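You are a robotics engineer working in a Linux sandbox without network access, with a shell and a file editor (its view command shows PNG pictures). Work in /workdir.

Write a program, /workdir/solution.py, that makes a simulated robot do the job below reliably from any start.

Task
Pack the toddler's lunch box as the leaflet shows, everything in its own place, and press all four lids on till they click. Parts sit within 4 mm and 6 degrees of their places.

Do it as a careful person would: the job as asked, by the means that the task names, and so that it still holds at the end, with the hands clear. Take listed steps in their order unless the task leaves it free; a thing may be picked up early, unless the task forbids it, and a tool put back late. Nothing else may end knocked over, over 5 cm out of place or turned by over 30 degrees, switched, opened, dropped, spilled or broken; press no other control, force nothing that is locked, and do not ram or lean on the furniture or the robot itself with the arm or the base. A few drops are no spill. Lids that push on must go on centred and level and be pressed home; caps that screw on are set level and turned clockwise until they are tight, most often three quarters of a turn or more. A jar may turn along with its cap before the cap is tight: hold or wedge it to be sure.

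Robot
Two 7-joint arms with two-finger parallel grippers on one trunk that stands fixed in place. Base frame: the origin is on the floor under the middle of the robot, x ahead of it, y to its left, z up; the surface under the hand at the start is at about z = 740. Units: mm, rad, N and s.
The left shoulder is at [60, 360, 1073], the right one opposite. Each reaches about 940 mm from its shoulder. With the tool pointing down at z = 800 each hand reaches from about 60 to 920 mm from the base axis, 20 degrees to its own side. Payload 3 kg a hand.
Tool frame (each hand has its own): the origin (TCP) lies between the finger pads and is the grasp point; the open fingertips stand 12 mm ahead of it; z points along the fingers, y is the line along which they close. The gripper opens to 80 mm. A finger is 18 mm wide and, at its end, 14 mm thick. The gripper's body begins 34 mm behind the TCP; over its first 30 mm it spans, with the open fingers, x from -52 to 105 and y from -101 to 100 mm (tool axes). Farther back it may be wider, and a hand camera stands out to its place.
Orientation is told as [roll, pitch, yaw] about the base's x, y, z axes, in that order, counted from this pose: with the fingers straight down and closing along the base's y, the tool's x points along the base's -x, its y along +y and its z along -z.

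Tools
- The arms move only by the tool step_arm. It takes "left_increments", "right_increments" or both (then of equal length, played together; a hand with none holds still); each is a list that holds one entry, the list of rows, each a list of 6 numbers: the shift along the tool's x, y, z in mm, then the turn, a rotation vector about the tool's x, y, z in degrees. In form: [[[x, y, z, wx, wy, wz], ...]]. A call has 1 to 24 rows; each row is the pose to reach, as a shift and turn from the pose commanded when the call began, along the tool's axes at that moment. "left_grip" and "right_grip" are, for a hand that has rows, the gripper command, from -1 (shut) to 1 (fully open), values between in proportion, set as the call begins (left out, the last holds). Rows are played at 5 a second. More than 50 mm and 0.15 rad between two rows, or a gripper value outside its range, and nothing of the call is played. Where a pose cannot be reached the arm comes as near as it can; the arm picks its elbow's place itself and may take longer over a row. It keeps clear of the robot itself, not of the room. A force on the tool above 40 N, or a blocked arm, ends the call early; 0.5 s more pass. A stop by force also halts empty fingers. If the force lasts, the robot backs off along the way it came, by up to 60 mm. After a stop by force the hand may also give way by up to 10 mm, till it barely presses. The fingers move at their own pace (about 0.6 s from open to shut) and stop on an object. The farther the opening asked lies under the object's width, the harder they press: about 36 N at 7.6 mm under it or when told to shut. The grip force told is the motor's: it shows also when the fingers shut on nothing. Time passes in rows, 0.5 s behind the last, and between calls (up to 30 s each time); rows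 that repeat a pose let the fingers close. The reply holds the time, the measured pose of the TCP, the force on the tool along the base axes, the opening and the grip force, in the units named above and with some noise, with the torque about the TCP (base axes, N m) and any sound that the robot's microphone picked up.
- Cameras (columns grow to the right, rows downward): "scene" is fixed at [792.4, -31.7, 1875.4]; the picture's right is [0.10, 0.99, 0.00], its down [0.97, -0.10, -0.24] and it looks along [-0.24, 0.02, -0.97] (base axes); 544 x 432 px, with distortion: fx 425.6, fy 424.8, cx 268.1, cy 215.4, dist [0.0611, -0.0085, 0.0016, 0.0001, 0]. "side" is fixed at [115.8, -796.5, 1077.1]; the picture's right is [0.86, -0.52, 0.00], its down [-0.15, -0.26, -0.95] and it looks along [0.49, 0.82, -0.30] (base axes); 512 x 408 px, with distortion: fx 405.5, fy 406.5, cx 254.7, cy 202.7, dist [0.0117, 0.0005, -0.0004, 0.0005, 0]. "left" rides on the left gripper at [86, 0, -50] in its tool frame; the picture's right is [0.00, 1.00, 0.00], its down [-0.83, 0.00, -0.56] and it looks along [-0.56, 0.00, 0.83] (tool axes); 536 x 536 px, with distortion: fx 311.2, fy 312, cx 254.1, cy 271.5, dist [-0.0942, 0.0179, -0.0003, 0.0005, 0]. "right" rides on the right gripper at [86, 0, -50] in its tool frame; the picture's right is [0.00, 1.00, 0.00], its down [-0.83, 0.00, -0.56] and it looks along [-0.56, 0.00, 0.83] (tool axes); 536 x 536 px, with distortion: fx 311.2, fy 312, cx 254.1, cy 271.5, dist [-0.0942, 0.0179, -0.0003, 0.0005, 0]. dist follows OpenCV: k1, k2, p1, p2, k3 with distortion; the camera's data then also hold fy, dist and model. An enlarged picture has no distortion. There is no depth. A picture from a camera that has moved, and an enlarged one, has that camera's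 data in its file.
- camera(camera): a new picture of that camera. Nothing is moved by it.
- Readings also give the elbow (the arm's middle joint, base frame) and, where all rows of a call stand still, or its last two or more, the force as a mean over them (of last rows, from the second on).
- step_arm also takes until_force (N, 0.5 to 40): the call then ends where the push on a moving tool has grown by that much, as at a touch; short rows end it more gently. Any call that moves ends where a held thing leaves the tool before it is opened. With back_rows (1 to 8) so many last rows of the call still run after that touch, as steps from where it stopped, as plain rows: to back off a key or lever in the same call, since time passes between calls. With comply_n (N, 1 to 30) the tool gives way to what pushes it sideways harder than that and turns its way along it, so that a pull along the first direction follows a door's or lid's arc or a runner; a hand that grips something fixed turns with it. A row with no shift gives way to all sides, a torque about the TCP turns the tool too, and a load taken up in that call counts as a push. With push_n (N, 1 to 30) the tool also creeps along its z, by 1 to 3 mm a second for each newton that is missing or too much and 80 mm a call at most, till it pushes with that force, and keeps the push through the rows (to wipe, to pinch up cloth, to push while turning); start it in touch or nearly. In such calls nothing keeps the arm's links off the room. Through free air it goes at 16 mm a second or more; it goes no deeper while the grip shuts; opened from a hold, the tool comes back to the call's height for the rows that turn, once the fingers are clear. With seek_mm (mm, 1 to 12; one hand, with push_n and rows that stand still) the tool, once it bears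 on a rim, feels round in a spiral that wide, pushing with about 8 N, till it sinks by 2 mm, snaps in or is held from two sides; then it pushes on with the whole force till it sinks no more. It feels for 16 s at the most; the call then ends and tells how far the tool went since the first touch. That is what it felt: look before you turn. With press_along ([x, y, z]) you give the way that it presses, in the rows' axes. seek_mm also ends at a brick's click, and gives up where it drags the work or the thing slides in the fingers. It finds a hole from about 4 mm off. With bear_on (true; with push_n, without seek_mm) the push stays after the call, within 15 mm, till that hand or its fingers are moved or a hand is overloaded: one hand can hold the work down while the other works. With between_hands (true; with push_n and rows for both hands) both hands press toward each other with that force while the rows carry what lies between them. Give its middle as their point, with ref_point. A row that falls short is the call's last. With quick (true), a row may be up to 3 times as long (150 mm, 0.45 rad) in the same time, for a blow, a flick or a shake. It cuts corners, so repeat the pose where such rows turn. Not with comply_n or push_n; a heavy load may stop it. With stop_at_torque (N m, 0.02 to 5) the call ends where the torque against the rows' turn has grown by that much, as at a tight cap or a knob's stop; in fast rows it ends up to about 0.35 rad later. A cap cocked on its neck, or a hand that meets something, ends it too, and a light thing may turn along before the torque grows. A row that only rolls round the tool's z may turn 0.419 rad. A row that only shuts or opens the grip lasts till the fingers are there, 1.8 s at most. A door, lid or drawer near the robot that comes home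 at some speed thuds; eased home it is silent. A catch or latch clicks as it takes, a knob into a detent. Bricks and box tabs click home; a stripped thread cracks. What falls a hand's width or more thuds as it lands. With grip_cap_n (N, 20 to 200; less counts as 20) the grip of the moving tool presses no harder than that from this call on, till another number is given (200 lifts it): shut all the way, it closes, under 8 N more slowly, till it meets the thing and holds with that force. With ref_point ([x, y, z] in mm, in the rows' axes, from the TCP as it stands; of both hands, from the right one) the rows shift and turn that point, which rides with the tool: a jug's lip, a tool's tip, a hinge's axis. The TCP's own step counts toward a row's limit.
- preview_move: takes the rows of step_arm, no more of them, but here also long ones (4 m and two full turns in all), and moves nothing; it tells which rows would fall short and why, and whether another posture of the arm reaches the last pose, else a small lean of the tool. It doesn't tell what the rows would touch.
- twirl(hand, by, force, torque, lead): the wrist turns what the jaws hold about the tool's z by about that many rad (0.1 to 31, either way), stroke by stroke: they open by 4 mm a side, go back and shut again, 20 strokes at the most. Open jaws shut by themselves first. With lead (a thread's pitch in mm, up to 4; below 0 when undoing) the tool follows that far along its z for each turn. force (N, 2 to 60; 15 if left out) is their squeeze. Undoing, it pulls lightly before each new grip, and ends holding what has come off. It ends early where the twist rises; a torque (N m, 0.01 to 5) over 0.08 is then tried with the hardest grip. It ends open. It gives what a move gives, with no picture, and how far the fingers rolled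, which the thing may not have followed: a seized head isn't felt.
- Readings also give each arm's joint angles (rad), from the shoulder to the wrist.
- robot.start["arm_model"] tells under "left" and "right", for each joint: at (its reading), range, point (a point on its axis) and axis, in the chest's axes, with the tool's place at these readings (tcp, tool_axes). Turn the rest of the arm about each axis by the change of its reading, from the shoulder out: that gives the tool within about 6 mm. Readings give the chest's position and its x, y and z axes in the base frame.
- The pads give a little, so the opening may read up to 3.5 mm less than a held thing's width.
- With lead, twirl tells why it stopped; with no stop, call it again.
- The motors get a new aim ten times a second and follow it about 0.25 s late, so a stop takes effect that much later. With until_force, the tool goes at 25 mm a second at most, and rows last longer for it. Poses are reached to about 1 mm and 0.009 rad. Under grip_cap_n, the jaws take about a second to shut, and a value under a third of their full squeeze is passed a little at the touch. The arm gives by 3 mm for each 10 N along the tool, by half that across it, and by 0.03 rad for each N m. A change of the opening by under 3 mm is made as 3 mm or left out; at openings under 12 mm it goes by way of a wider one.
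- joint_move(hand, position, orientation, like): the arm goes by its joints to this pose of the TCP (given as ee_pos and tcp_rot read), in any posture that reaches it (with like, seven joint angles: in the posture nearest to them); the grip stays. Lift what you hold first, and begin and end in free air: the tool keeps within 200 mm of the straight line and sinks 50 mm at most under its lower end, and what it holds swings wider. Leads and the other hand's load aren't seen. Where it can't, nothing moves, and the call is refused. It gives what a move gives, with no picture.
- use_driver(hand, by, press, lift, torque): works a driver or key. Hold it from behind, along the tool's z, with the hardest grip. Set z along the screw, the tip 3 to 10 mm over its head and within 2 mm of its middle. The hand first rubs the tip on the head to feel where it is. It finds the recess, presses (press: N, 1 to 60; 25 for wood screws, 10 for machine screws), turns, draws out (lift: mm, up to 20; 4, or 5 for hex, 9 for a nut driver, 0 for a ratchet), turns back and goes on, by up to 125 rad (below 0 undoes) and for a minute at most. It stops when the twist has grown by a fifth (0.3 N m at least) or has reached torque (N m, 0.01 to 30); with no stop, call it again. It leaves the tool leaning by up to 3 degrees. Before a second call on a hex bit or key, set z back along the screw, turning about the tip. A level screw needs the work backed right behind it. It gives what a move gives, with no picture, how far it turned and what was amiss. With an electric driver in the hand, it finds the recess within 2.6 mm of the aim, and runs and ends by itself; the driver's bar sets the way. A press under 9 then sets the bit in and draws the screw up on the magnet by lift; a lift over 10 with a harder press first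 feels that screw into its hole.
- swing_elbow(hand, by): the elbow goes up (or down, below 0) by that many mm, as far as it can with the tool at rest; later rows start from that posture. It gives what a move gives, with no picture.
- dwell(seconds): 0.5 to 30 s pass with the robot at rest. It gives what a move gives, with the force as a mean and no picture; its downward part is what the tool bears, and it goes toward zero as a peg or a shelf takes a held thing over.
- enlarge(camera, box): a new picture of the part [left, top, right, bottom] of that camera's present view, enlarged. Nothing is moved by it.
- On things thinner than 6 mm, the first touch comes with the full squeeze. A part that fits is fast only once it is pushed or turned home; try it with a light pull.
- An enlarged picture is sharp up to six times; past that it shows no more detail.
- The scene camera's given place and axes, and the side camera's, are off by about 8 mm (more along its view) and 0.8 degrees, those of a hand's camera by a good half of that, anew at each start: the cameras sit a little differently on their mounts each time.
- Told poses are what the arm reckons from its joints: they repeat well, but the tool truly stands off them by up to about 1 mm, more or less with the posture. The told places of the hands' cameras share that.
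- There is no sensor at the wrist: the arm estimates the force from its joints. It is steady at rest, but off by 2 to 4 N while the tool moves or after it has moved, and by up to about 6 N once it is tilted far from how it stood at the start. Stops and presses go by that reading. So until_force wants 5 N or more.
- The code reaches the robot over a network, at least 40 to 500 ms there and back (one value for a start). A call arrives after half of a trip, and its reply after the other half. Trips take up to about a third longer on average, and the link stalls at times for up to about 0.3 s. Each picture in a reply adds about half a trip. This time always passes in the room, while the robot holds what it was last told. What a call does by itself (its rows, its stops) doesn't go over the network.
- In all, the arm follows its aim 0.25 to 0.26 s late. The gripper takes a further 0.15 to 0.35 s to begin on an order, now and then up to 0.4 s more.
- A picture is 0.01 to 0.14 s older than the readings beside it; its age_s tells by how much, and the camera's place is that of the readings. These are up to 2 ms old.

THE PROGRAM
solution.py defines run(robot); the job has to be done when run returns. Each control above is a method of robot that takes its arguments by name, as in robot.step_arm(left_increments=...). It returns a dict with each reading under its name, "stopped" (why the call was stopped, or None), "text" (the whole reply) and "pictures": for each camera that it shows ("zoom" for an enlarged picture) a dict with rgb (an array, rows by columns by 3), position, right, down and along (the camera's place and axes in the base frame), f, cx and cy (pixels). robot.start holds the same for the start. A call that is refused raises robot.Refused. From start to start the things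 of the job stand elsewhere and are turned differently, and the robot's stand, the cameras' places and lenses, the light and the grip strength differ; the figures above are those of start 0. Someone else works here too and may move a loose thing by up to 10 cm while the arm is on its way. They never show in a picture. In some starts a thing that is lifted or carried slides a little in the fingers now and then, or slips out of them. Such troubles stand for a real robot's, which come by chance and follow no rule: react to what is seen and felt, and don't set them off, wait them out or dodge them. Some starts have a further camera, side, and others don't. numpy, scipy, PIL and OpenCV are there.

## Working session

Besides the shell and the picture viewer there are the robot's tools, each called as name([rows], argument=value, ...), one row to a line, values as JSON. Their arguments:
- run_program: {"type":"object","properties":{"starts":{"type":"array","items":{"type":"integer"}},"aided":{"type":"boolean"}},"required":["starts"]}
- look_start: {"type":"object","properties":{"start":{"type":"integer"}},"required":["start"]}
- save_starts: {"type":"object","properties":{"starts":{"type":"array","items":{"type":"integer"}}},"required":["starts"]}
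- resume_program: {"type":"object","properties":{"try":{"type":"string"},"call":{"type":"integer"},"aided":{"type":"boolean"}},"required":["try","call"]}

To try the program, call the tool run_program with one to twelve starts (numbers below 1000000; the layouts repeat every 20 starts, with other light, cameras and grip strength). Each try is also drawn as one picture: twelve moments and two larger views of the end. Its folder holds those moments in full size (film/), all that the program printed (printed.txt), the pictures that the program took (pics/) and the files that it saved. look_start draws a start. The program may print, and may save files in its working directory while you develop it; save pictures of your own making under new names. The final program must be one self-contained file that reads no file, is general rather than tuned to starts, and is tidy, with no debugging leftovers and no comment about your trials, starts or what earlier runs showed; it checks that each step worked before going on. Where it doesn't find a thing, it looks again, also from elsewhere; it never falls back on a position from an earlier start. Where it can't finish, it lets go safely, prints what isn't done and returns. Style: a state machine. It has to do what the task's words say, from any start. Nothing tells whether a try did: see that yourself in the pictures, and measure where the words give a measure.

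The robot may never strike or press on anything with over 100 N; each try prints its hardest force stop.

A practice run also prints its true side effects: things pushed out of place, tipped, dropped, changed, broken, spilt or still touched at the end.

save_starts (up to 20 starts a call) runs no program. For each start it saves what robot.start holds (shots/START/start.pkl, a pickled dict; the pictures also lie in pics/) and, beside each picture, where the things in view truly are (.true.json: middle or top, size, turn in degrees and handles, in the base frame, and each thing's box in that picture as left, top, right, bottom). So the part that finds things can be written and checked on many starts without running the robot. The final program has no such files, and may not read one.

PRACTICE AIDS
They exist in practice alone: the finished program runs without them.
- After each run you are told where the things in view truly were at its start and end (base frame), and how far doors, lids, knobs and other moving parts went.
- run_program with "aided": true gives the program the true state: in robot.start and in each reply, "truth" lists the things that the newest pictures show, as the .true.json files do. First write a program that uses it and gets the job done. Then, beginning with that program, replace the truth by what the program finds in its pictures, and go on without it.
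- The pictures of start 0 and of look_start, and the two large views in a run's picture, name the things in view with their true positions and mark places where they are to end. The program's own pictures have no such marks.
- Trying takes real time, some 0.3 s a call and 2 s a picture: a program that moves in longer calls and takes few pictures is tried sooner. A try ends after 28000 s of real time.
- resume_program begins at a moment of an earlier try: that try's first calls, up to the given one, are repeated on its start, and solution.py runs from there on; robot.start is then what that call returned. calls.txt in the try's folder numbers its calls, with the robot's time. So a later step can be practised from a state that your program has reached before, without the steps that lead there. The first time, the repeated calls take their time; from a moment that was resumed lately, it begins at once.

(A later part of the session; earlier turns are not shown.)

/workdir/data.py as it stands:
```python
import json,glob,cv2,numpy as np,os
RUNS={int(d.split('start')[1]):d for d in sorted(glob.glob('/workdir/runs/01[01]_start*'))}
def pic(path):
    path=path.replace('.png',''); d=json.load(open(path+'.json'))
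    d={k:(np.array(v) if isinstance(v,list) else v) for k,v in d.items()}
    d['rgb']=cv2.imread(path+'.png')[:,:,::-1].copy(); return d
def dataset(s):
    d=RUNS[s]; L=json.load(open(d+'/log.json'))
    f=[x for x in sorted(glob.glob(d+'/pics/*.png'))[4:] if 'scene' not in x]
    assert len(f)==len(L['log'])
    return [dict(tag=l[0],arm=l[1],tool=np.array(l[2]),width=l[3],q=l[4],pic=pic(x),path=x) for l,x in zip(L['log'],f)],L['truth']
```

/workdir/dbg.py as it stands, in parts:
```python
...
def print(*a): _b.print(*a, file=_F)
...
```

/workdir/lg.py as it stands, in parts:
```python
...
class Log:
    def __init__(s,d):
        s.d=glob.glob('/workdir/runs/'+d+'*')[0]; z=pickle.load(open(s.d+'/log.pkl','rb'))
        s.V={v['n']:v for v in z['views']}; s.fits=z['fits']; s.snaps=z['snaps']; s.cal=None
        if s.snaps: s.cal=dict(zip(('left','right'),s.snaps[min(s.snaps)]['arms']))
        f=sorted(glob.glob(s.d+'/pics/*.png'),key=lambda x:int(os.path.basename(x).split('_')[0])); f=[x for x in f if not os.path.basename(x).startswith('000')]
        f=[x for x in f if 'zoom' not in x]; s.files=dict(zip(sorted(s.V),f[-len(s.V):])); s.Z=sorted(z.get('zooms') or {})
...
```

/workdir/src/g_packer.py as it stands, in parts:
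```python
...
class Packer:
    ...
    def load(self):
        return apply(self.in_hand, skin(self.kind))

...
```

run_program(starts=[240,241,242,243,244,245,246,247,248,249], aided=true)

```text
start 240: the program ran to its end; ended at 933 s after 471 calls; force stops 0; side effects: none; picture: runs/059_start240/film.png
truly, at the start (base frame, mm): lunch box middle [645.0, 50.0, 768.0], turned -90.0 degrees; long divider middle [792.0, 333.0, 764.0], turned -90.0 degrees; short divider middle [720.0, 332.0, 764.0], turned -90.0 degrees; short divider middle [756.0, 332.0, 764.0], turned -90.0 degrees; purple snack pot middle [623.0, -435.0, 759.0], turned -27.0 degrees; green snack pot middle [502.0, -125.0, 759.0], turned -134.0 degrees; orange snack pot middle [596.0, -131.0, 759.0], turned 84.0 degrees; sandwich square middle [634.0, 326.0, 761.0], turned 79.0 degrees; rice cake middle [474.0, 323.0, 748.0], turned 4.0 degrees; sandwich square middle [820.0, 151.0, 751.0], turned -89.0 degrees; rice cake middle [937.0, 374.0, 748.0], turned -171.0 degrees; mini muffin middle [636.0, 508.0, 765.0], turned 100.0 degrees; ice pack middle [828.0, 42.0, 763.0], turned 57.0 degrees; chunky spoon middle [485.0, 190.0, 748.0], turned -11.0 degrees; chunky fork middle [498.0, 59.0, 748.0], turned 54.0 degrees; snack pot lid middle [518.0, -432.0, 745.0], turned -78.0 degrees
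truly, at the end (base frame, mm): lunch box middle [651.0, 53.0, 768.0], turned -90.0 degrees; long divider middle [633.0, 68.0, 762.0], turned -90.0 degrees; short divider middle [633.0, 102.0, 762.0], turned 0.0 degrees; short divider middle [634.0, 33.0, 762.0], turned 0.0 degrees; purple snack pot middle [666.0, 137.0, 763.0], turned 33.0 degrees; green snack pot middle [667.0, 70.0, 763.0], turned -133.0 degrees; orange snack pot middle [667.0, -1.0, 763.0], turned 84.0 degrees; sandwich square middle [600.0, 137.0, 755.0], turned 0.0 degrees; rice cake middle [600.0, -2.0, 752.0], turned -2.0 degrees; sandwich square middle [600.0, 137.0, 777.0], turned -90.0 degrees; rice cake middle [600.0, -2.0, 768.0], turned 139.0 degrees; mini muffin middle [602.0, 67.0, 764.0], turned 172.0 degrees; ice pack middle [633.0, -51.0, 767.0], turned -180.0 degrees; chunky spoon middle [718.0, 112.0, 752.0], turned -90.0 degrees; chunky fork middle [719.0, -5.0, 752.0], turned -90.0 degrees; snack pot lid middle [667.0, 70.0, 781.0], turned -33.0 degrees

start 241: the program ran to its end; ended at 887 s after 486 calls; force stops 0; side effects: none; picture: runs/059_start241/film.png
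truly, at the start (base frame, mm): lunch box middle [695.0, -50.0, 768.0], turned -90.0 degrees; long divider middle [867.0, 199.0, 764.0], turned -106.0 degrees; short divider middle [798.0, 219.0, 764.0], turned -106.0 degrees; short divider middle [832.0, 209.0, 764.0], turned -106.0 degrees; purple snack pot middle [539.0, -540.0, 759.0], turned -179.0 degrees; green snack pot middle [835.0, -196.0, 759.0], turned 104.0 degrees; orange snack pot middle [663.0, -268.0, 759.0], turned 121.0 degrees; sandwich square middle [712.0, 427.0, 751.0], turned 60.0 degrees; rice cake middle [565.0, 125.0, 758.0], turned 150.0 degrees; sandwich square middle [589.0, 379.0, 758.0], turned -144.0 degrees; rice cake middle [578.0, 242.0, 758.0], turned -120.0 degrees; mini muffin middle [655.0, 239.0, 770.0], turned -88.0 degrees; ice pack middle [855.0, 24.0, 763.0], turned 176.0 degrees; chunky spoon middle [538.0, 13.0, 748.0], turned 91.0 degrees; chunky fork middle [543.0, -129.0, 748.0], turned 132.0 degrees; snack pot lid middle [546.0, -259.0, 745.0], turned -91.0 degrees
truly, at the end (base frame, mm): lunch box middle [707.0, -48.0, 768.0], turned -90.0 degrees; long divider middle [688.0, -33.0, 762.0], turned -90.0 degrees; short divider middle [688.0, -68.0, 762.0], turned 0.0 degrees; short divider middle [688.0, 1.0, 762.0], turned 0.0 degrees; purple snack pot middle [723.0, 35.0, 763.0], turned -134.0 degrees; green snack pot middle [724.0, -32.0, 763.0], turned 149.0 degrees; orange snack pot middle [722.0, -103.0, 763.0], turned 121.0 degrees; sandwich square middle [655.0, 34.0, 755.0], turned 0.0 degrees; rice cake middle [656.0, -102.0, 768.0], turned 92.0 degrees; sandwich square middle [654.0, 36.0, 777.0], turned -180.0 degrees; rice cake middle [656.0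, -102.0, 752.0], turned -75.0 degrees; mini muffin middle [656.0, -34.0, 764.0], turned -59.0 degrees; ice pack middle [689.0, -151.0, 767.0], turned -180.0 degrees; chunky spoon middle [773.0, 10.0, 752.0], turned -90.0 degrees; chunky fork middle [773.0, -106.0, 752.0], turned -90.0 degrees; snack pot lid middle [722.0, -103.0, 782.0], turned -90.0 degrees

start 242: the program ran to its end; ended at 919 s after 450 calls; force stops 0; side effects: none; picture: runs/059_start242/film.png
truly, at the start (base frame, mm): lunch box middle [709.0, -116.0, 768.0], turned -83.0 degrees; long divider middle [796.0, 190.0, 764.0], turned -90.0 degrees; short divider middle [724.0, 190.0, 764.0], turned -90.0 degrees; short divider middle [760.0, 190.0, 764.0], turned -90.0 degrees; purple snack pot middle [581.0, -411.0, 759.0], turned 105.0 degrees; green snack pot middle [559.0, -571.0, 759.0], turned -133.0 degrees; orange snack pot middle [592.0, -299.0, 759.0], turned -82.0 degrees; sandwich square middle [632.0, 90.0, 759.0], turned 160.0 degrees; rice cake middle [437.0, 232.0, 748.0], turned -138.0 degrees; sandwich square middle [657.0, 365.0, 757.0], turned -98.0 degrees; rice cake middle [873.0, 170.0, 748.0], turned -147.0 degrees; mini muffin middle [530.0, 170.0, 770.0], turned -127.0 degrees; ice pack middle [782.0, 63.0, 763.0], turned 179.0 degrees; chunky spoon middle [527.0, -114.0, 748.0], turned 139.0 degrees; chunky fork middle [507.0, -206.0, 748.0], turned 16.0 degrees; snack pot lid middle [496.0, -288.0, 745.0], turned 75.0 degrees
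truly, at the end (base frame, mm): lunch box middle [719.0, -114.0, 768.0], turned -84.0 degrees; long divider middle [699.0, -102.0, 762.0], turned -84.0 degrees; short divider middle [703.0, -136.0, 762.0], turned 6.0 degrees; short divider middle [696.0, -67.0, 762.0], turned 6.0 degrees; purple snack pot middle [724.0, -29.0, 763.0], turned 126.0 degrees; green snack pot middle [732.0, -99.0, 763.0], turned -82.0 degrees; orange snack pot middle [739.0, -167.0, 763.0], turned -61.0 degrees; sandwich square middle [657.0, -37.0, 777.0], turned -174.0 degrees; rice cake middle [673.0, -173.0, 752.0], turned -43.0 degrees; sandwich square middle [658.0, -37.0, 755.0], turned -174.0 degrees; rice cake middle [672.0, -175.0, 768.0], turned -96.0 degrees; mini muffin middle [666.0, -105.0, 764.0], turned -91.0 degrees; ice pack middle [712.0, -219.0, 767.0], turned -174.0 degrees; chunky spoon middle [777.0, -49.0, 752.0], turned -83.0 degrees; chunky fork middle [791.0, -166.0, 752.0], turned -84.0 degrees; snack pot lid middle [724.0, -29.0, 782.0], turned 90.0 degrees

start 243: the program ran to its end; ended at 1052 s after 583 calls; force stops 0; side effects: none; picture: runs/059_start243/film.png
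truly, at the start (base frame, mm): lunch box middle [645.0, -50.0, 768.0], turned -90.0 degrees; long divider middle [845.0, 220.0, 764.0], turned -89.0 degrees; short divider middle [773.0, 218.0, 764.0], turned -89.0 degrees; short divider middle [809.0, 219.0, 764.0], turned -89.0 degrees; purple snack pot middle [508.0, -258.0, 759.0], turned -78.0 degrees; green snack pot middle [560.0, -378.0, 759.0], turned -61.0 degrees; orange snack pot middle [597.0, -272.0, 759.0], turned -96.0 degrees; sandwich square middle [605.0, 449.0, 751.0], turned 128.0 degrees; rice cake middle [490.0, 172.0, 754.0], turned 69.0 degrees; sandwich square middle [488.0, 99.0, 756.0], turned -172.0 degrees; rice cake middle [593.0, 257.0, 758.0], turned 103.0 degrees; mini muffin middle [472.0, 272.0, 762.0], turned 46.0 degrees; ice pack middle [825.0, 58.0, 763.0], turned -2.0 degrees; chunky spoon middle [482.0, -19.0, 748.0], turned -40.0 degrees; chunky fork middle [513.0, -134.0, 748.0], turned -85.0 degrees; snack pot lid middle [818.0, -101.0, 745.0], turned -143.0 degrees
truly, at the end (base frame, mm): lunch box middle [648.0, -50.0, 768.0], turned -90.0 degrees; long divider middle [630.0, -35.0, 762.0], turned -90.0 degrees; short divider middle [630.0, -69.0, 762.0], turned 0.0 degrees; short divider middle [630.0, -1.0, 762.0], turned 0.0 degrees; purple snack pot middle [663.0, 36.0, 763.0], turned -63.0 degrees; green snack pot middle [665.0, -33.0, 763.0], turned -30.0 degrees; orange snack pot middle [664.0, -103.0, 763.0], turned -81.0 degrees; sandwich square middle [596.0, 34.0, 755.0], turned 90.0 degrees; rice cake middle [598.0, -104.0, 768.0], turned 177.0 degrees; sandwich square middle [488.0, 99.0, 756.0], turned -172.0 degrees; rice cake middle [600.0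, -112.0, 752.0], turned 156.0 degrees; mini muffin middle [596.0, -34.0, 764.0], turned -19.0 degrees; ice pack middle [825.0, 58.0, 763.0], turned -2.0 degrees; chunky spoon middle [482.0, -19.0, 748.0], turned -40.0 degrees; chunky fork middle [513.0, -134.0, 748.0], turned -85.0 degrees; snack pot lid middle [663.0, 36.0, 781.0], turned 127.0 degrees

start 244: the program ran to its end; ended at 908 s after 457 calls; force stops 0; side effects: none; picture: runs/059_start244/film.png
truly, at the start (base frame, mm): lunch box middle [644.0, 8.0, 768.0], turned -94.0 degrees; long divider middle [791.0, 269.0, 764.0], turned -93.0 degrees; short divider middle [719.0, 273.0, 764.0], turned -93.0 degrees; short divider middle [755.0, 271.0, 764.0], turned -93.0 degrees; purple snack pot middle [604.0, -299.0, 759.0], turned 125.0 degrees; green snack pot middle [614.0, -403.0, 759.0], turned -75.0 degrees; orange snack pot middle [573.0, -190.0, 759.0], turned 66.0 degrees; sandwich square middle [497.0, 367.0, 760.0], turned -69.0 degrees; rice cake middle [596.0, 237.0, 758.0], turned -46.0 degrees; sandwich square middle [481.0, 250.0, 756.0], turned -66.0 degrees; rice cake middle [689.0, 455.0, 748.0], turned -180.0 degrees; mini muffin middle [895.0, 303.0, 760.0], turned 145.0 degrees; ice pack middle [830.0, 32.0, 763.0], turned -66.0 degrees; chunky spoon middle [466.0, 90.0, 748.0], turned -95.0 degrees; chunky fork middle [504.0, -35.0, 748.0], turned -82.0 degrees; snack pot lid middle [480.0, -173.0, 745.0], turned 179.0 degrees
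truly, at the end (base frame, mm): lunch box middle [647.0, 9.0, 768.0], turned -94.0 degrees; long divider middle [631.0, 25.0, 762.0], turned -94.0 degrees; short divider middle [628.0, -9.0, 762.0], turned -4.0 degrees; short divider middle [633.0, 59.0, 762.0], turned -4.0 degrees; purple snack pot middle [671.0, 92.0, 763.0], turned 164.0 degrees; green snack pot middle [664.0, 23.0, 763.0], turned -56.0 degrees; orange snack pot middle [658.0, -46.0, 763.0], turned 77.0 degrees; sandwich square middle [603.0, 94.0, 777.0], turned 176.0 degrees; rice cake middle [592.0, -42.0, 752.0], turned -161.0 degrees; sandwich square middle [602.0, 96.0, 755.0], turned 176.0 degrees; rice cake middle [592.0, -41.0, 768.0], turned -154.0 degrees; mini muffin middle [597.0, 28.0, 764.0], turned 142.0 degrees; ice pack middle [621.0, -93.0, 767.0], turned -4.0 degrees; chunky spoon middle [718.0, 65.0, 752.0], turned -95.0 degrees; chunky fork middle [709.0, -54.0, 752.0], turned -94.0 degrees; snack pot lid middle [664.0, 23.0, 781.0], turned 179.0 degrees

start 245: the program ran to its end; ended at 781 s after 417 calls; force stops 0; side effects: none; picture: runs/059_start245/film.png
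truly, at the start (base frame, mm): lunch box middle [645.0, 0.0, 768.0], turned -90.0 degrees; long divider middle [802.0, 223.0, 764.0], turned -87.0 degrees; short divider middle [730.0, 220.0, 764.0], turned -87.0 degrees; short divider middle [766.0, 222.0, 764.0], turned -87.0 degrees; purple snack pot middle [639.0, -207.0, 759.0], turned -45.0 degrees; green snack pot middle [571.0, -376.0, 759.0], turned -4.0 degrees; orange snack pot middle [560.0, -285.0, 759.0], turned -171.0 degrees; sandwich square middle [866.0, 373.0, 751.0], turned -168.0 degrees; rice cake middle [629.0, 423.0, 753.0], turned -22.0 degrees; sandwich square middle [469.0, 189.0, 751.0], turned -28.0 degrees; rice cake middle [475.0, 313.0, 748.0], turned -77.0 degrees; mini muffin middle [598.0, 520.0, 760.0], turned -150.0 degrees; ice pack middle [816.0, -33.0, 763.0], turned -142.0 degrees; chunky spoon middle [484.0, 64.0, 748.0], turned -111.0 degrees; chunky fork middle [491.0, -49.0, 748.0], turned -142.0 degrees; snack pot lid middle [553.0, -179.0, 745.0], turned 166.0 degrees
truly, at the end (base frame, mm): lunch box middle [652.0, 0.0, 768.0], turned -90.0 degrees; long divider middle [634.0, 15.0, 762.0], turned -90.0 degrees; short divider middle [635.0, -20.0, 762.0], turned 0.0 degrees; short divider middle [634.0, 49.0, 762.0], turned 0.0 degrees; purple snack pot middle [669.0, 85.0, 763.0], turned -29.0 degrees; green snack pot middle [669.0, 16.0, 763.0], turned 26.0 degrees; orange snack pot middle [669.0, -55.0, 763.0], turned -156.0 degrees; sandwich square middle [600.0, 83.0, 777.0], turned -179.0 degrees; rice cake middle [601.0, -54.0, 768.0], turned -79.0 degrees; sandwich square middle [599.0, 83.0, 755.0], turned -89.0 degrees; rice cake middle [601.0,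 -55.0, 752.0], turned -77.0 degrees; mini muffin middle [601.0, 15.0, 764.0], turned -149.0 degrees; ice pack middle [635.0, -103.0, 767.0], turned -180.0 degrees; chunky spoon middle [717.0, 60.0, 752.0], turned -90.0 degrees; chunky fork middle [718.0, -58.0, 752.0], turned -90.0 degrees; snack pot lid middle [669.0, 16.0, 782.0], turned 180.0 degrees

start 246: the program ran to its end; ended at 873 s after 434 calls; force stops 0; side effects: none; picture: runs/059_start246/film.png
truly, at the start (base frame, mm): lunch box middle [684.0, 46.0, 768.0], turned -90.0 degrees; long divider middle [839.0, 342.0, 764.0], turned -88.0 degrees; short divider middle [767.0, 340.0, 764.0], turned -88.0 degrees; short divider middle [803.0, 341.0, 764.0], turned -88.0 degrees; purple snack pot middle [641.0, -229.0, 759.0], turned -92.0 degrees; green snack pot middle [645.0, -339.0, 759.0], turned 130.0 degrees; orange snack pot middle [717.0, -123.0, 759.0], turned -83.0 degrees; sandwich square middle [641.0, 541.0, 751.0], turned 122.0 degrees; rice cake middle [564.0, 285.0, 758.0], turned 170.0 degrees; sandwich square middle [789.0, 211.0, 751.0], turned 97.0 degrees; rice cake middle [853.0, 78.0, 748.0], turned 104.0 degrees; mini muffin middle [670.0, 187.0, 763.0], turned 171.0 degrees; ice pack middle [847.0, -35.0, 763.0], turned -140.0 degrees; chunky spoon middle [529.0, 155.0, 748.0], turned -38.0 degrees; chunky fork middle [552.0, -28.0, 748.0], turned -106.0 degrees; snack pot lid middle [642.0, -127.0, 745.0], turned -86.0 degrees
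truly, at the end (base frame, mm): lunch box middle [688.0, 48.0, 768.0], turned -90.0 degrees; long divider middle [670.0, 63.0, 762.0], turned -90.0 degrees; short divider middle [671.0, 28.0, 762.0], turned 0.0 degrees; short divider middle [671.0, 97.0, 762.0], turned 0.0 degrees; purple snack pot middle [705.0, 131.0, 763.0], turned -77.0 degrees; green snack pot middle [704.0, 64.0, 763.0], turned 160.0 degrees; orange snack pot middle [705.0, -5.0, 763.0], turned -69.0 degrees; sandwich square middle [638.0, 132.0, 755.0], turned 90.0 degrees; rice cake middle [636.0, -5.0, 752.0], turned -161.0 degrees; sandwich square middle [637.0, 132.0, 777.0], turned 89.0 degrees; rice cake middle [635.0, -4.0, 768.0], turned 134.0 degrees; mini muffin middle [638.0, 63.0, 764.0], turned 161.0 degrees; ice pack middle [669.0, -55.0, 767.0], turned 180.0 degrees; chunky spoon middle [755.0, 106.0, 752.0], turned -90.0 degrees; chunky fork middle [754.0, -11.0, 752.0], turned -91.0 degrees; snack pot lid middle [705.0, 131.0, 781.0], turned -71.0 degrees

start 247: the program ran to its end; ended at 884 s after 486 calls; force stops 0; side effects: none; picture: runs/059_start247/film.png
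truly, at the start (base frame, mm): lunch box middle [702.0, 32.0, 768.0], turned -87.0 degrees; long divider middle [844.0, 327.0, 764.0], turned -88.0 degrees; short divider middle [772.0, 325.0, 764.0], turned -88.0 degrees; short divider middle [808.0, 326.0, 764.0], turned -88.0 degrees; purple snack pot middle [549.0, -348.0, 759.0], turned -64.0 degrees; green snack pot middle [641.0, -328.0, 759.0], turned -177.0 degrees; orange snack pot middle [650.0, -139.0, 759.0], turned 4.0 degrees; sandwich square middle [518.0, 327.0, 751.0], turned -157.0 degrees; rice cake middle [611.0, 262.0, 758.0], turned -9.0 degrees; sandwich square middle [564.0, 513.0, 751.0], turned -101.0 degrees; rice cake middle [792.0, 491.0, 748.0], turned -72.0 degrees; mini muffin middle [933.0, 300.0, 760.0], turned -94.0 degrees; ice pack middle [853.0, 29.0, 763.0], turned -114.0 degrees; chunky spoon middle [545.0, 108.0, 748.0], turned 119.0 degrees; chunky fork middle [519.0, -43.0, 748.0], turned 109.0 degrees; snack pot lid middle [537.0, -146.0, 745.0], turned 97.0 degrees
truly, at the end (base frame, mm): lunch box middle [667.0, 31.0, 768.0], turned -88.0 degrees; long divider middle [648.0, 46.0, 762.0], turned -88.0 degrees; short divider middle [649.0, 11.0, 762.0], turned 2.0 degrees; short divider middle [646.0, 80.0, 762.0], turned 2.0 degrees; purple snack pot middle [681.0, 115.0, 763.0], turned -32.0 degrees; green snack pot middle [682.0, 48.0, 763.0], turned -144.0 degrees; orange snack pot middle [685.0, -21.0, 763.0], turned 21.0 degrees; sandwich square middle [612.0, 113.0, 777.0], turned -178.0 degrees; rice cake middle [617.0, -27.0, 768.0], turned 37.0 degrees; sandwich square middle [612.0, 113.0, 755.0], turned -178.0 degrees; rice cake middle [617.0, -26.0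, 752.0], turned -55.0 degrees; mini muffin middle [616.0, 44.0, 764.0], turned 44.0 degrees; ice pack middle [653.0, -73.0, 767.0], turned 2.0 degrees; chunky spoon middle [731.0, 93.0, 752.0], turned -88.0 degrees; chunky fork middle [735.0, -26.0, 752.0], turned -89.0 degrees; snack pot lid middle [681.0, 115.0, 781.0], turned 113.0 degrees

start 248: the program ran to its end; ended at 962 s after 468 calls; force stops 0; side effects: none; picture: runs/059_start248/film.png
truly, at the start (base frame, mm): lunch box middle [524.0, 64.0, 768.0], turned -87.0 degrees; long divider middle [635.0, 296.0, 764.0], turned -89.0 degrees; short divider middle [563.0, 295.0, 764.0], turned -89.0 degrees; short divider middle [599.0, 296.0, 764.0], turned -89.0 degrees; purple snack pot middle [448.0, -260.0, 759.0], turned -93.0 degrees; green snack pot middle [450.0, -339.0, 759.0], turned -14.0 degrees; orange snack pot middle [462.0, -127.0, 759.0], turned -80.0 degrees; sandwich square middle [396.0, 476.0, 760.0], turned -170.0 degrees; rice cake middle [803.0, 373.0, 748.0], turned -135.0 degrees; sandwich square middle [426.0, 372.0, 761.0], turned -147.0 degrees; rice cake middle [583.0, 519.0, 748.0], turned -2.0 degrees; mini muffin middle [327.0, 277.0, 760.0], turned 101.0 degrees; ice pack middle [663.0, 54.0, 763.0], turned -103.0 degrees; chunky spoon middle [364.0, 117.0, 748.0], turned 88.0 degrees; chunky fork middle [317.0, -16.0, 748.0], turned -85.0 degrees; snack pot lid middle [346.0, -143.0, 745.0], turned -100.0 degrees
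truly, at the end (base frame, mm): lunch box middle [530.0, 64.0, 768.0], turned -87.0 degrees; long divider middle [511.0, 78.0, 762.0], turned -87.0 degrees; short divider middle [513.0, 43.0, 762.0], turned 3.0 degrees; short divider middle [510.0, 111.0, 762.0], turned 3.0 degrees; purple snack pot middle [542.0, 148.0, 763.0], turned -60.0 degrees; green snack pot middle [545.0, 80.0, 763.0], turned 35.0 degrees; orange snack pot middle [548.0, 11.0, 763.0], turned -77.0 degrees; sandwich square middle [474.0, 144.0, 777.0], turned -177.0 degrees; rice cake middle [482.0, 7.0, 752.0], turned -102.0 degrees; sandwich square middle [473.0, 144.0, 755.0], turned -177.0 degrees; rice cake middle [482.0, 6.0, 768.0], turned 15.0 degrees; mini muffin middle [479.0, 75.0, 764.0], turned 149.0 degrees; ice pack middle [518.0, -41.0, 767.0], turned -177.0 degrees; chunky spoon middle [593.0, 127.0, 752.0], turned -87.0 degrees; chunky fork middle [600.0, 9.0, 752.0], turned -86.0 degrees; snack pot lid middle [548.0, 11.0, 781.0], turned -70.0 degrees

start 249: the program ran to its end; ended at 780 s after 437 calls; force stops 0; side effects: none; picture: runs/059_start249/film.png
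truly, at the start (base frame, mm): lunch box middle [594.0, -95.0, 768.0], turned -87.0 degrees; long divider middle [765.0, 179.0, 764.0], turned -66.0 degrees; short divider middle [700.0, 150.0, 764.0], turned -66.0 degrees; short divider middle [733.0, 164.0, 764.0], turned -66.0 degrees; purple snack pot middle [601.0, -426.0, 759.0], turned -51.0 degrees; green snack pot middle [505.0, -567.0, 759.0], turned -164.0 degrees; orange snack pot middle [611.0, -272.0, 759.0], turned 31.0 degrees; sandwich square middle [441.0, 289.0, 758.0], turned -142.0 degrees; rice cake middle [433.0, 193.0, 754.0], turned 151.0 degrees; sandwich square middle [670.0, 349.0, 751.0], turned 34.0 degrees; rice cake middle [570.0, 179.0, 758.0], turned -96.0 degrees; mini muffin middle [469.0, 74.0, 770.0], turned 76.0 degrees; ice pack middle [757.0, -167.0, 763.0], turned 145.0 degrees; chunky spoon middle [440.0, -28.0, 748.0], turned -93.0 degrees; chunky fork middle [465.0, -178.0, 748.0], turned -91.0 degrees; snack pot lid middle [481.0, -296.0, 745.0], turned -77.0 degrees
truly, at the end (base frame, mm): lunch box middle [596.0, -94.0, 768.0], turned -87.0 degrees; long divider middle [577.0, -81.0, 762.0], turned -87.0 degrees; short divider middle [578.0, -115.0, 762.0], turned -177.0 degrees; short divider middle [576.0, -46.0, 762.0], turned 3.0 degrees; purple snack pot middle [608.0, -8.0, 763.0], turned -18.0 degrees; green snack pot middle [612.0, -78.0, 763.0], turned -101.0 degrees; orange snack pot middle [614.0, -147.0, 763.0], turned 34.0 degrees; sandwich square middle [540.0, -13.0, 777.0], turned -177.0 degrees; rice cake middle [547.0, -152.0, 768.0], turned 8.0 degrees; sandwich square middle [539.0, -13.0, 755.0], turned 3.0 degrees; rice cake middle [547.0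, -152.0, 752.0], turned 177.0 degrees; mini muffin middle [545.0, -82.0, 764.0], turned 19.0 degrees; ice pack middle [583.0, -198.0, 767.0], turned 3.0 degrees; chunky spoon middle [659.0, -30.0, 752.0], turned -87.0 degrees; chunky fork middle [664.0, -150.0, 752.0], turned -87.0 degrees; snack pot lid middle [614.0, -147.0, 782.0], turned -76.0 degrees
```

```bash
cd /workdir; python ev2.py 059; python rep.py 059 | grep -v "off\[\|NUDGE check"; sed -n '/FIND rice cake/,$p' runs/059_start243/dbg.txt | grep -v follow_box | cut -c1-170 | head -90
```

```text
059_start240 15 parts; worst ['snack pot lid 2.6', 'mini muffin 2.5', 'green snack pot 2.5'] angle 0
059_start241 15 parts; worst ['green snack pot 2.1', 'sandwich square 1.6', 'sandwich square 1.6'] angle 0
059_start242 15 parts; worst ['sandwich square 2.2', 'rice cake 2.0', 'chunky spoon 2.0'] angle 1
059_start243 11 parts; worst ['rice cake 8.3', 'green snack pot 2.9', 'snack pot lid 2.6'] angle 0
059_start244 15 parts; worst ['purple snack pot 2.8', 'sandwich square 2.4', 'chunky spoon 2.1'] angle 1
059_start245 15 parts; worst ['snack pot lid 2.2', 'purple snack pot 2.1', 'green snack pot 2.1'] angle 1
059_start246 15 parts; worst ['rice cake 2.9', 'orange snack pot 2.1', 'snack pot lid 1.7'] angle 1
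059_start247 15 parts; worst ['orange snack pot 2.0', 'green snack pot 2.0', 'rice cake 1.8'] angle 1
059_start248 15 parts; worst ['mini muffin 1.4', 'sandwich square 1.4', 'ice pack 1.3'] angle 1
059_start249 15 parts; worst ['purple snack pot 2.0', 'chunky spoon 1.9', 'chunky fork 1.7'] angle 0
== 059_start240 ['END #471 t932 cpu56']
  rice cake: via [600.  320.  750.1]
  ice pack: it does not go down into its place
== 059_start241 ['END #486 t887 cpu61']
  pot lid: the right hand was stopped on its way: stopped in row 8 (right hand): the held thing left the tool; the commanded pose is
  SEEK [(array([ 699. , -489. ,  745.6]), 's0.88', False, ''), (array([ 545.7, -258.6,  745.5]), 's0.84', False, 'err[-0.3  0.4  0.5] y0.0 t0/0'), (array([ 659.8, -240.1,
  fork: the right hand was stopped on its way: stopped in row 12 (right hand): the held thing left the tool; the commanded pose is n
  SEEK [(array([ 633.7, -126.9,  798.2]), 's0.81', True, 'err[-0.3  0.1 -0.8] y-2.3 t23/25')] find
  spoon: via [640.  200.  749.9]
== 059_start242 ['END #450 t919 cpu55']
  sandwich: it is not under the hand
== 059_start243 ['END #583 t1052 cpu81']
  muffin: via [580.  180.  749.9]
  muffin: it did not come up with the hand
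  SEEK [(array([471.7, 275.1, 760.8]), 's0.83', False, 'err[-1.3  1.1 -1.2] y0.0 t77/76')] find
  muffin: via [580.  180.  749.9]
  rice cake: it slipped out of the fingers
  SEEK [(array([488.9, 173.4, 753.9]), 's0.89', False, 'err[-1.1  1.4 -0.1] y0.0 t16/16')] find
  rice cake: there is none that a hand can take
  Not done: rice cake, sandwich, fork, spoon, ice pack, box lid
== 059_start244 ['END #457 t908 cpu55']
  green pot: it did not come up with the hand
  SEEK [(array([ 605.7, -397. ,  759. ]), 's0.93', False, 'err[-0.3  0.  -0. ] y0.0 t0/0')] find
== 059_start245 ['END #417 t781 cpu51']
== 059_start246 ['END #434 t873 cpu58']
  muffin: via [640.  360.  749.8]
  muffin: via [ 660. -200.  740.]
== 059_start247 ['END #486 t884 cpu56']
  muffin: via [640.  360.  749.9]
  DRAWN BOX True
== 059_start248 ['END #468 t962 cpu55']
  sandwich: it is not under the hand
  spoon: via [440. 300. 750.]
== 059_start249 ['END #437 t780 cpu51']
FIND rice cake #298 t560 cpu59 j3 0.0 0.0
  plan left c39 at[591.5 258.1 757.7] pick t0 c0 o69 l0.0 g(0,p0) place z798 fall37 
    relocate rice cake v300 s0.92 n169 d[0.5 0.5 0.2] a1.8 err[-1.   1.7 -0.1] y0.0 t0/0
    close_in rice cake v302 s0.93 n169 d[-0.2 -0.   0.2] a0.2 err[-1.2  1.7  0. ] y0.0 t0/0
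     #306 l [591.4 258.6 766.7] F[3.2 0.6 0.7] w37.7/8.5 row 2 (left hand): the held thing left the tool; the commanded p 
    grasp #308 w45.5/0.6
    load_in_hand rice cake v315 s0.30 n79 d[ 0.9 -1.5  0.2] a0.7 err[-4.2  8.2 72.4] y0.0 t1/0
    load_in_hand rice cake v315 s0.66 n86 d[-2.2 -0.3  6.5] a27.1 err[-7.2  9.4 75.7] y0.0 t27/0
rice cake: it slipped out of the fingers
RECOVER rice cake #315 t585 cpu60 j3 0.0 0.0
    load_in_hand rice cake v320 s0.33 n79 d[ 1.  -1.7  0.2] a0.8 err[-4.   8.1 72.4] y0.0 t1/0
    load_in_hand rice cake v320 s0.67 n84 d[-1.8 -0.6  6.2] a26.4 err[-6.9  9.2 75.4] y0.0 t26/0
  SEEK [(array([488.9, 173.4, 753.9]), 's0.89', False, 'err[-1.1  1.4 -0.1] y0.0 t16/16')] find
FIND rice cake #333 t618 cpu64 j3 0.1 0.0
  plan left c58 at[488.9 173.4 753.9] pick t16 c25 o64 l0.0 g(0,p0) place z793 fall32 
    relocate rice cake v335 s0.93 n170 d[ 0.5 -0.3  0.2] a16.9 err[-0.7  1.1  0.1] y0.0 t16/16
    relocate rice cake v335 s0.96 n170 d[ 0.4 -0.3  0. ] a4.2 err[-0.7  1.1 -0. ] y0.0 t16/16
    close_in rice cake v337 s0.86 n169 d[0.5 0.3 0.2] a0.8 err[-0.2  1.3  0.2] y0.0 t16/16
     #341 l [486.9 172.9 762.7] F[ 1.3 -2.5 -1.6] w42.9/2.5 row 3 (left hand): the held thing left the tool; the commanded p 
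    grasp #344 w45.1/1.5
    load_in_hand rice cake v347 s0.95 n81 d[-4.   2.5 -0.5] a1.2 err[-2.3  1.2  1. ] y0.0 t1/2
    lower #351 d[0.4 0.5 0.8] w45.1/1.2
    measure rice cake v355 s0.48 n77 d[5.1 0.4 0.2] a0.3 err[ 0.3  9.4 -7.1] y0.0 t0/0
    measure rice cake v357 s0.38 n154 d[-3.2 -0.3  0.5] a0.5 err[-2.9  9.1 -6.8] y0.0 t0/0
    CHECK off[1.9 0.1 0. ] TRUE-err[-3.5  7.5  0. ] y0.0 t0/0
FIND sandwich #357 t660 cpu65 j3 0.1 0.0
  plan left c42 at[603.7 450.5 751.2] pick t0 c0 o69 l0.0 g(0,p0) place z809 fall41 
    relocate sandwich v359 s0.86 n116 d[-0.   0.2 -0.2] a0.4 err[-1.4  1.6 -0.1] y-0.5 t0/0
    close_in sandwich v361 s0.82 n164 d[ 0.3 -0.5 -0.1] a0.1 err[-1.   1.2 -0.2] y-0.6 t0/0
    grasp #366 w48.8/7.2
    load_in_hand sandwich v369 s0.85 n151 d[-0.8  0.3 -0. ] a0.2 err[-0.4  0.6  0. ] y-0.2 t0/1
    load_in_hand sandwich v369 s0.83 n152 d[-0.8  0.1  2.9] a0.6 err[-0.3  0.5 -0.1] y-0.1 t1/1
    lower #373 d[-0.1  0.1 -0.3] w48.8/7.0
    measure sandwich v377 s0.95 n96 d[ 0.  -0.5 -0.1] a0.2 err[ -0.7   0.6 -10.4] y89.8 t0/0
    CHECK off[ 0.  -0.5  0. ] TRUE-err[ 0.5 -0.5  0. ] y0.0 t0/0
FIND rice cake #377 t692 cpu66 j3 0.0 0.0
rice cake: there is none that a hand can take
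RECOVER rice cake #394 t722 cpu67 j3 0.4 0.3
FIND rice cake #394 t722 cpu67 j3 0.4 0.3
     #405 unwind
rice cake: there is none that a hand can take
RECOVER rice cake #413 t754 cpu68 j3 0.3 0.2
FIND rice cake #413 t754 cpu68 j3 0.3 0.2
rice cake: there is none that a hand can take
RECOVER rice cake #431 t786 cpu70 j3 0.4 0.1
FIND rice cake #431 t786 cpu70 j3 0.4 0.1
     #433 unwind
     #443 unwind
rice cake: there is none that a hand can take
RECOVER rice cake #451 t821 cpu71 j3 0.3 0.3
FIND rice cake #451 t821 cpu71 j3 0.3 0.3
rice cake: there is none that a hand can take
RECOVER rice cake #469 t852 cpu73 j3 0.4 0.2
FIND rice cake #469 t852 cpu73 j3 0.4 0.2
     #480 unwind
rice cake: there is none that a hand can take
RECOVER rice cake #488 t885 cpu74 j3 0.3 0.1
FIND rice cake #488 t885 cpu74 j3 0.3 0.1
     #490 unwind
rice cake: there is none that a hand can take
RECOVER rice cake #507 t918 cpu75 j3 0.4 0.3
FIND rice cake #507 t918 cpu75 j3 0.4 0.3
     #518 unwind
rice cake: there is none that a hand can take
RECOVER rice cake #526 t951 cpu77 j3 0.3 0.2
FIND rice cake #526 t951 cpu77 j3 0.3 0.2
rice cake: there is none that a hand can take
RECOVER rice cake #544 t983 cpu78 j3 0.4 0.1
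FIND rice cake #544 t983 cpu78 j3 0.4 0.1
     #546 unwind
     #556 unwind
rice cake: there is none that a hand can take
RECOVER rice cake #564 t1017 cpu80 j3 0.3 0.3
FIND rice cake #564 t1017 cpu80 j3 0.3 0.3
rice cake: there is none that a hand can take
Not done: rice cake, sandwich, fork, spoon, ice pack, box lid
END #583 t1052 cpu81
```

```bash
cd /workdir; cat > mo.py <<'E'
"""mo.py RUNDIR n n ...: montage of the views with these call numbers"""
import sys,glob,pickle
from PIL import Image,ImageDraw
d='/workdir/runs/'+sys.argv[1]; L=pickle.load(open(d+'/log.pkl','rb'))
ns=sorted([v['n'] for v in L['views']]+list(L.get('zooms') or []))
F=[f for f in sorted(glob.glob(d+'/pics/*.png')) if '/000_' not in f]
want=[int(a) for a in sys.argv[2:]]; S=400; c=min(3,len(want))
W=Image.new('RGB',(S*c,S*((len(want)+c-1)//c)))
for i,n in enumerate(want):
    im=Image.open(F[ns.index(n)]).resize((S,S)); ImageDraw.Draw(im).text((5,5),str(n),fill='red'); W.paste(im,(S*(i%c),S*(i//c)))
W.save('/workdir/a.png')
E
python - <<'E'
import pickle,numpy as np
L=pickle.load(open('/workdir/runs/059_start243/log.pkl','rb'))
for v in L['views']:
    if 298<v['n']<336: print(v['n'],v['state'],v['tool'][:3,3].round(),v['opening'],[(t['centre'],t['tilt']) for t in v['truth'] if t['name']=='rice cake'])
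E
python mo.py 059_start243 302 315 320 322 324 326; cat lg.py | head -40
```

```text
300 approach [592. 258. 848.] 69.6 [([490.0, 172.0, 754.0], 16), ([593.0, 257.0, 758.0], 0)]
302 close_in [592. 259. 788.] 69.6 [([490.0, 172.0, 754.0], 16), ([593.0, 257.0, 758.0], 0)]
315 carry [ 595. -102.  833.] 45.5 [([490.0, 172.0, 754.0], 16), ([600.0, -112.0, 752.0], 0)]
320 recover [ 595. -102.  833.] 45.5 [([490.0, 172.0, 754.0], 16), ([600.0, -112.0, 752.0], 0)]
322 seek_dropped [ 595. -102.  960.] 79.9 [([490.0, 172.0, 754.0], 16), ([600.0, -112.0, 752.0], 0)]
324 seek_dropped [ 595. -102.  960.] 79.9 [([490.0, 172.0, 754.0], 16), ([600.0, -112.0, 752.0], 0)]
326 seek_dropped [ 594. -103.  960.] 79.9 [([490.0, 172.0, 754.0], 16), ([600.0, -112.0, 752.0], 0)]
329 seek_dropped [593. 258. 960.] 79.9 [([490.0, 172.0, 754.0], 16), ([600.0, -112.0, 752.0], 0)]
331 seek_dropped [592. 259. 960.] 79.9 [([490.0, 172.0, 754.0], 16), ([600.0, -112.0, 752.0], 0)]
333 seek_dropped [592. 258. 960.] 79.9 [([490.0, 172.0, 754.0], 16), ([600.0, -112.0, 752.0], 0)]
335 approach [486. 174. 843.] 64.0 [([490.0, 172.0, 754.0], 16), ([600.0, -112.0, 752.0], 0)]
import glob,pickle,os,time,sys
exec(''.join(open(f).read() for f in sorted(glob.glob('/workdir/src/*.py'))))
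from data import pic; from m import montage
np.set_printoptions(precision=1,suppress=True,linewidth=200)
_s=open('/workdir/vt.py').read(); exec(_s[_s.index('def draw'):_s.index('def boxtruth')]); exec(_s[_s.index('KIND={'):_s.index('def standing')])
N={k.name:k for k in KINDS}
class Log:
    def __init__(s,d):
        s.d=glob.glob('/workdir/runs/'+d+'*')[0]; z=pickle.load(open(s.d+'/log.pkl','rb'))
        s.V={v['n']:v for v in z['views']}; s.fits=z['fits']; s.snaps=z['snaps']; s.cal=None
        if s.snaps: s.cal=dict(zip(('left','right'),s.snaps[min(s.snaps)]['arms']))
        f=sorted(glob.glob(s.d+'/pics/*.png'),key=lambda x:int(os.path.basename(x).split('_')[0])); f=[x for x in f if not os.path.basename(x).startswith('000')]
        f=[x for x in f if 'zoom' not in x]; s.files=dict(zip(sorted(s.V),f[-len(s.V):])); s.Z=sorted(z.get('zooms') or {})
    def view(s,n):
        v=s.V[n]; m,b=s.cal[v['arm']] if s.cal else (v['mount'],v['balance'])
        w=View(pic(s.files[n]),v['tool'],v['opening'],m,b); w.n=n; return w
    def things(s,n): return [Thing(N[k],f) for k,f,p in s.V[n]['things']]
    def true(s,n,kind,near=None):
        c=[t for t in s.V[n]['truth'] if KIND.get(t['name']) is kind]
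        if near is not None: c=[min(c,key=lambda t:np.linalg.norm(near-t['centre']))]
        return c
    def survey(s): return [s.view(n) for n,v in s.V.items() if v['state']=='survey']
def plot(things,name,area=((300,-600),(1059,600)),k=0.9,marks=()):
    T=Terrain(things); h=T.heights[0].copy()
    for p in marks:
        q=(p[:,:2]-WORK_AREA[0]).astype(int).clip(0,np.array(h.shape)-1); h[q[:,0],q[:,1]]=200
    a=(np.array(area)-WORK_AREA[0]).astype(int); im=h[a[0,0]:a[1,0],a[0,1]:a[1,1]][::-1,::-1]
    im=cv2.applyColorMap(np.clip(im*3.5,0,255).astype(np.uint8),cv2.COLORMAP_TURBO)
    cv2.imwrite(name,cv2.resize(im,None,fx=k,fy=k,interpolation=cv2.INTER_NEAREST))
def fake_arms(): return [Arm(None,n,{n+'_ee_pos':[400,300*s,1000],n+'_tcp_rot':[0,0,0]}) for n,s in (('left',1),('right',-1))]
def world(s): return [Thing(BOX,s['box'])]+[Thing(N[k],f) for k,f in s['loose']+s['packed']]
def zoom(L,n):
    z=pickle.load(open(L.d+'/log.pkl','rb'))['zooms']; v=L.V[n-1]; m,b=(v['mount'],v['balance'])
    return View(z[n],v['tool'],v['opening'],m,b)
```

View /workdir/a.png

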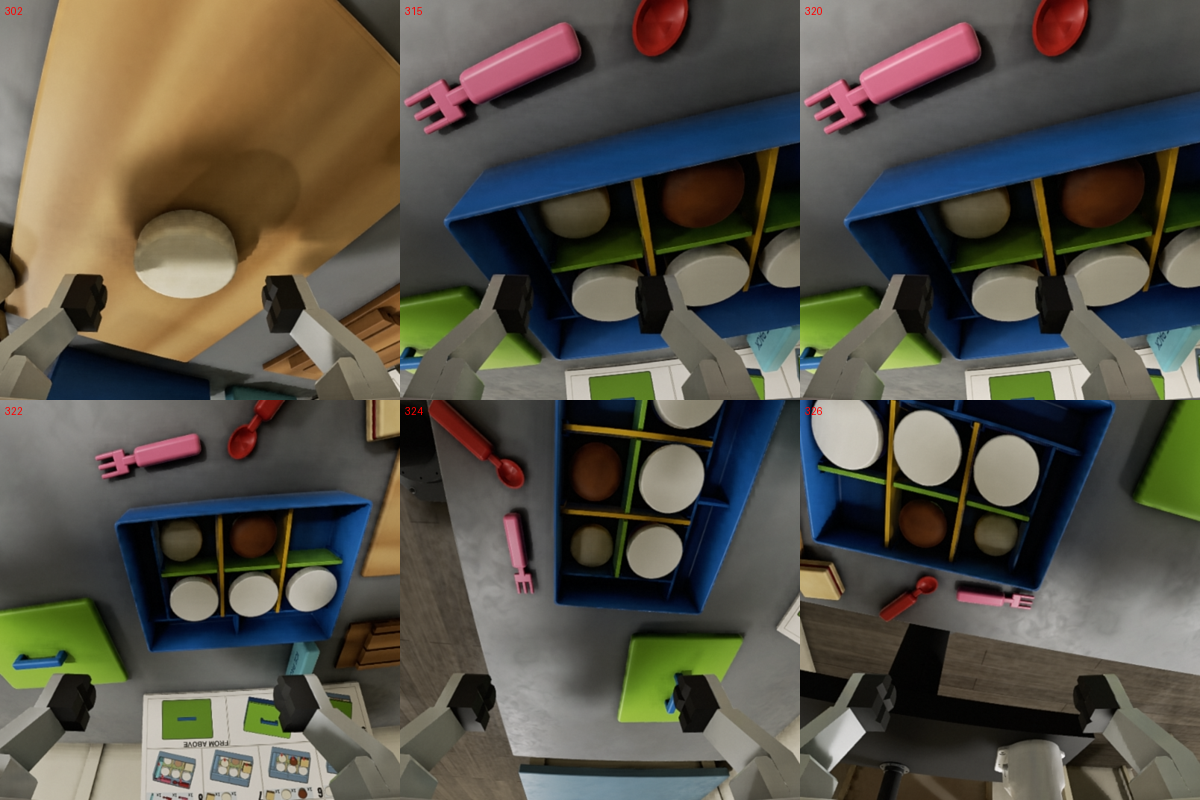

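```bash
cd /workdir; cat src/d_search.py
```

```text
# ----------------------------------------------------------------------------- finding

GRID = 3.0
CREDIBLE = 0.38
WORK_AREA = np.array([[240.0, -720.0], [1060.0, 720.0]])


def covers(footprint, point, margin=0.0):
    return cv2.pointPolygonTest(footprint, tuple(map(float, point[:2])), True) > -margin


def plan_view(colour, height, views, area):
    """How strongly the views show a colour at each place of a level plane."""
    x, y = np.mgrid[area[0, 0]:area[1, 0]:GRID, area[0, 1]:area[1, 1]:GRID]
    points = np.c_[x.ravel(), y.ravel(), np.full(x.size, height)]
    total, weights = np.zeros(x.shape), np.full(x.shape, 0.03)
    for view in views:
        pixels = view.project(points)[0].reshape(*x.shape, 2)
        steepness = ((view.eye[2] - height) / np.linalg.norm(points - view.eye, axis=1)).reshape(x.shape)
        weight = view.sample(view.field, pixels) * steepness ** 4
        table = np.median(view.contrast(colour)[view.field > 0][::16])
        total += weight * np.maximum(view.sample(view.contrast(colour), pixels) - table, -0.1)
        weights += weight
    return (total / weights).astype(np.float32)


def stencil(kind, frame):
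    """A filter that answers to a thing's footprint standing out from its surround."""
    half = int(np.linalg.norm(kind.size[:2]) / 2 / GRID) + 9
    inside = np.zeros((2 * half + 1,) * 2, np.uint8)
    for points, colour in kind.hulls:
        if colour == kind.colour:
            corners = (apply(frame, points)[:, 1::-1] / GRID + half) * 16
            cv2.fillConvexPoly(inside, cv2.convexHull(corners.astype(np.int32)), 1, shift=4)
    smear = int((0.55 * kind.size[2] - kind.size[1]) / 2 / GRID)
    if smear > 0:
        inside = cv2.dilate(inside, disc(smear))
    away = cv2.distanceTransform(1 - inside, cv2.DIST_L2, 3)
    core = (inside > 0) & (cv2.distanceTransform(inside, cv2.DIST_L2, 3) < 7)
    surround = (away > 1) & (away < 6)
    return (core / core.sum() - surround / surround.sum()).astype(np.float32)


def guesses(kind, rest, views, area, number, taken, floor=TABLE):
    """The likeliest frames on a floor, away from the taken footprints, for a thing that lies in this way."""
    coloured = apply(rest, np.vstack([points for points, colour in kind.hulls if colour == kind.colour]))
    rest = shifted(rest, (coloured.min(0) + coloured.max(0)) * (-0.5, -0.5, 0))
    image = plan_view(kind.colour, floor + (RIM if kind is BOX else min(coloured[:, 2].max(), 22) + 2), views, area)
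    order = kind.symmetry if tilt_of(rest) < 0.1 else 1
    step = np.clip(14 / max(kind.size[:2]), 4 * DEG, 30 * DEG)
    yaws = np.arange(0, 2 * np.pi / order, step) if order else [0.0]
    answers = np.array([cv2.filter2D(image, -1, stencil(kind, level(0, 0, 0, yaw) @ rest)) for yaw in yaws])
    best = answers.max(0)
    peaks = np.argwhere((best == cv2.dilate(best, np.ones((9, 9)))) & (best > 0.1))
    peaks = [peak for peak in peaks if not any(covers(footprint, area[0] + GRID * peak) for footprint in taken)]
    frames = []
    for i, j in sorted(peaks, key=lambda peak: -best[tuple(peak)])[:number]:
        yaw = yaws[answers[:, i, j].argmax()]
        turns = [0] if order != 1 else [0, np.pi] if kind.symmetry else np.arange(8) * np.pi / 4
        frames += [level(*(area[0] + GRID * np.array([i, j])), floor, yaw + extra) @ rest for extra in turns]
    return frames


def best_views(kind, frame, views, number=4):
    """The views that show most of a thing, and from nearest."""
    points = apply(frame, kind.points[::max(len(kind.points) // 24, 1)])
    merits = [view.sees(points).mean() ** 2 / np.linalg.norm(view.eye - frame[:3, 3]) for view in views]
    return [views[k] for k in np.argsort(merits)[::-1][:number] if merits[k] > 0.1 * max(merits)]


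def footings(kind, frame, supports):
    """The ways in which a thing at this place may rest: on the table, on a support, or against its edge.

    Yields each as a starting frame, its prior and the handicap of its score.
    """
    middle = apply(frame, kind.middle)
    base = shifted(frame, UP * (TABLE - apply(frame, kind.points)[:, 2].min()))
    on_table = True
    for support in supports:
        local, half = apply(inverse(support.frame), middle)[:2], support.kind.size[:2] / 2
        outward = local - np.clip(local, -half + 6, half - 6)
        beyond, height = (abs(local) - half).max(), support.kind.size[2]
        on_table &= beyond > -6
        if beyond < 6:
            start = shifted(base, UP * height)
            yield start, resting(kind, start), 0.0
        if -6 < beyond < max(kind.size[:2]) / 2 + 8 and kind.size[0] < 150:
            down = unit(support.frame[:3, :2] @ outward)
            slope = np.arctan2(height, max(kind.size[:2]) * 0.75)
            start = moved(base, np.r_[0, 0, height * 0.7, slope * np.cross(UP, down)], kind.middle)
            yield start, resting(kind, start, 2.0, 0.1), 0.03
    if on_table:
        yield base, resting(kind, base), 0.0


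def settle(kind, frame, views, supports, screens=(), reaches=(10, 6, 4, 2.5, 1.5)):
    """The best fit of a thing near this frame."""
    views = best_views(kind, frame, views)
    fits = [Thing(kind, frame)]
    for start, prior, handicap in footings(kind, frame, supports) if views else ():
        fits.append(fit(kind, start, views, prior, reaches, screens))
        fits[-1].score -= handicap
    return max(fits, key=lambda thing: thing.score)


def search(kind, views, known=(), area=WORK_AREA):
    """All that looks like this kind of thing in the views, apart from the known things; the best first."""
    supports = [thing for thing in known if thing.kind in SUPPORTS]
    screens = [thing for thing in known if thing.kind in (BOX, RACK)]
    taken = [thing.footprint for thing in known if thing.kind not in SUPPORTS]
    number = kind.count + (9 if kind.colour in PALE else 3)
    reaches = (25, 15, 10, 6, 4, 2.5, 1.5) if kind.size[0] > 150 else (10, 6, 4, 2.5, 1.5)
    frames = [frame for rest in kind.rests for frame in guesses(kind, rest, views, area, number, taken)]
    if kind in DIVIDERS:
        frames += [rack.frame @ level(0, y, 0) for rack in supports if rack.kind is RACK for y in SLOTS]
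    found = [settle(kind, frame, views, supports, screens, reaches) for frame in frames]
    if kind is BOX:     # its narrow compartments are so dark that a fit may leave them out
        found += [settle(kind, thing.frame @ level(x, y, 0), views, supports, screens, reaches)
                  for thing in sorted(found, key=lambda thing: -thing.trust)[:3:2] if thing.score < 0.85
                  for x, y in ((35, 0), (-35, 0), (0, 35), (0, -35))]
    return sorted(found, key=lambda thing: -thing.trust)


def tumbled(kind, views, known, area):
    """The best fit of a dropped thing that may have landed at any height and lean, in views from several sides."""
    alike = [thing for thing in known if thing.kind.colour == kind.colour or {thing.kind.colour, kind.colour} <= set(PALE)]
    screens = [thing for thing in known if thing.kind in (BOX, RACK, *DIVIDERS)]
    fits = [Thing(kind, np.eye(4))]
    for floor, rest in product(TABLE + np.array([4, 24, 44]), kind.landings):
        taken = [thing.footprint for thing in alike if thing.middle[2] > floor - 10]
        for frame in guesses(kind, rest, views, area, 3, taken, floor):
            found = fit(kind, frame, views, resting(kind, frame, 15, 0.4), (14, 10, 7, 5, 3, 2, 1.5), screens)
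            if (apply(found.frame, kind.points)[:, 2].min() > TABLE - 3
                    and all(np.linalg.norm(found.middle - thing.middle) > 10 for thing in alike)):
                found.perched = True
                fits.append(found)
    return max(fits, key=lambda thing: thing.trust)


def overlap(first, second):
    """Whether two fitted things claim the same room."""
    return (first.kind in SUPPORTS) == (second.kind in SUPPORTS) and (
        covers(first.footprint, second.middle, 6) or covers(second.footprint, first.middle, 6))


def discover(wanted, views, known, area=WORK_AREA):
    """Looks for as many things of each kind as wanted says, apart from the known ones."""
    found = []
    for group in ((BOX, LEAFLET, COVER, BOARD, RACK), PARTS):
        fits = [thing for kind in group if wanted.get(kind) for thing in search(kind, views, known + found, area)]
        for thing in sorted(fits, key=lambda thing: -thing.trust):
            if (thing.trust > CREDIBLE and sum(other.kind is thing.kind for other in found) < wanted[thing.kind]
                    and not any(overlap(thing, other) for other in known + found)):
                found.append(thing)
    return found
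```

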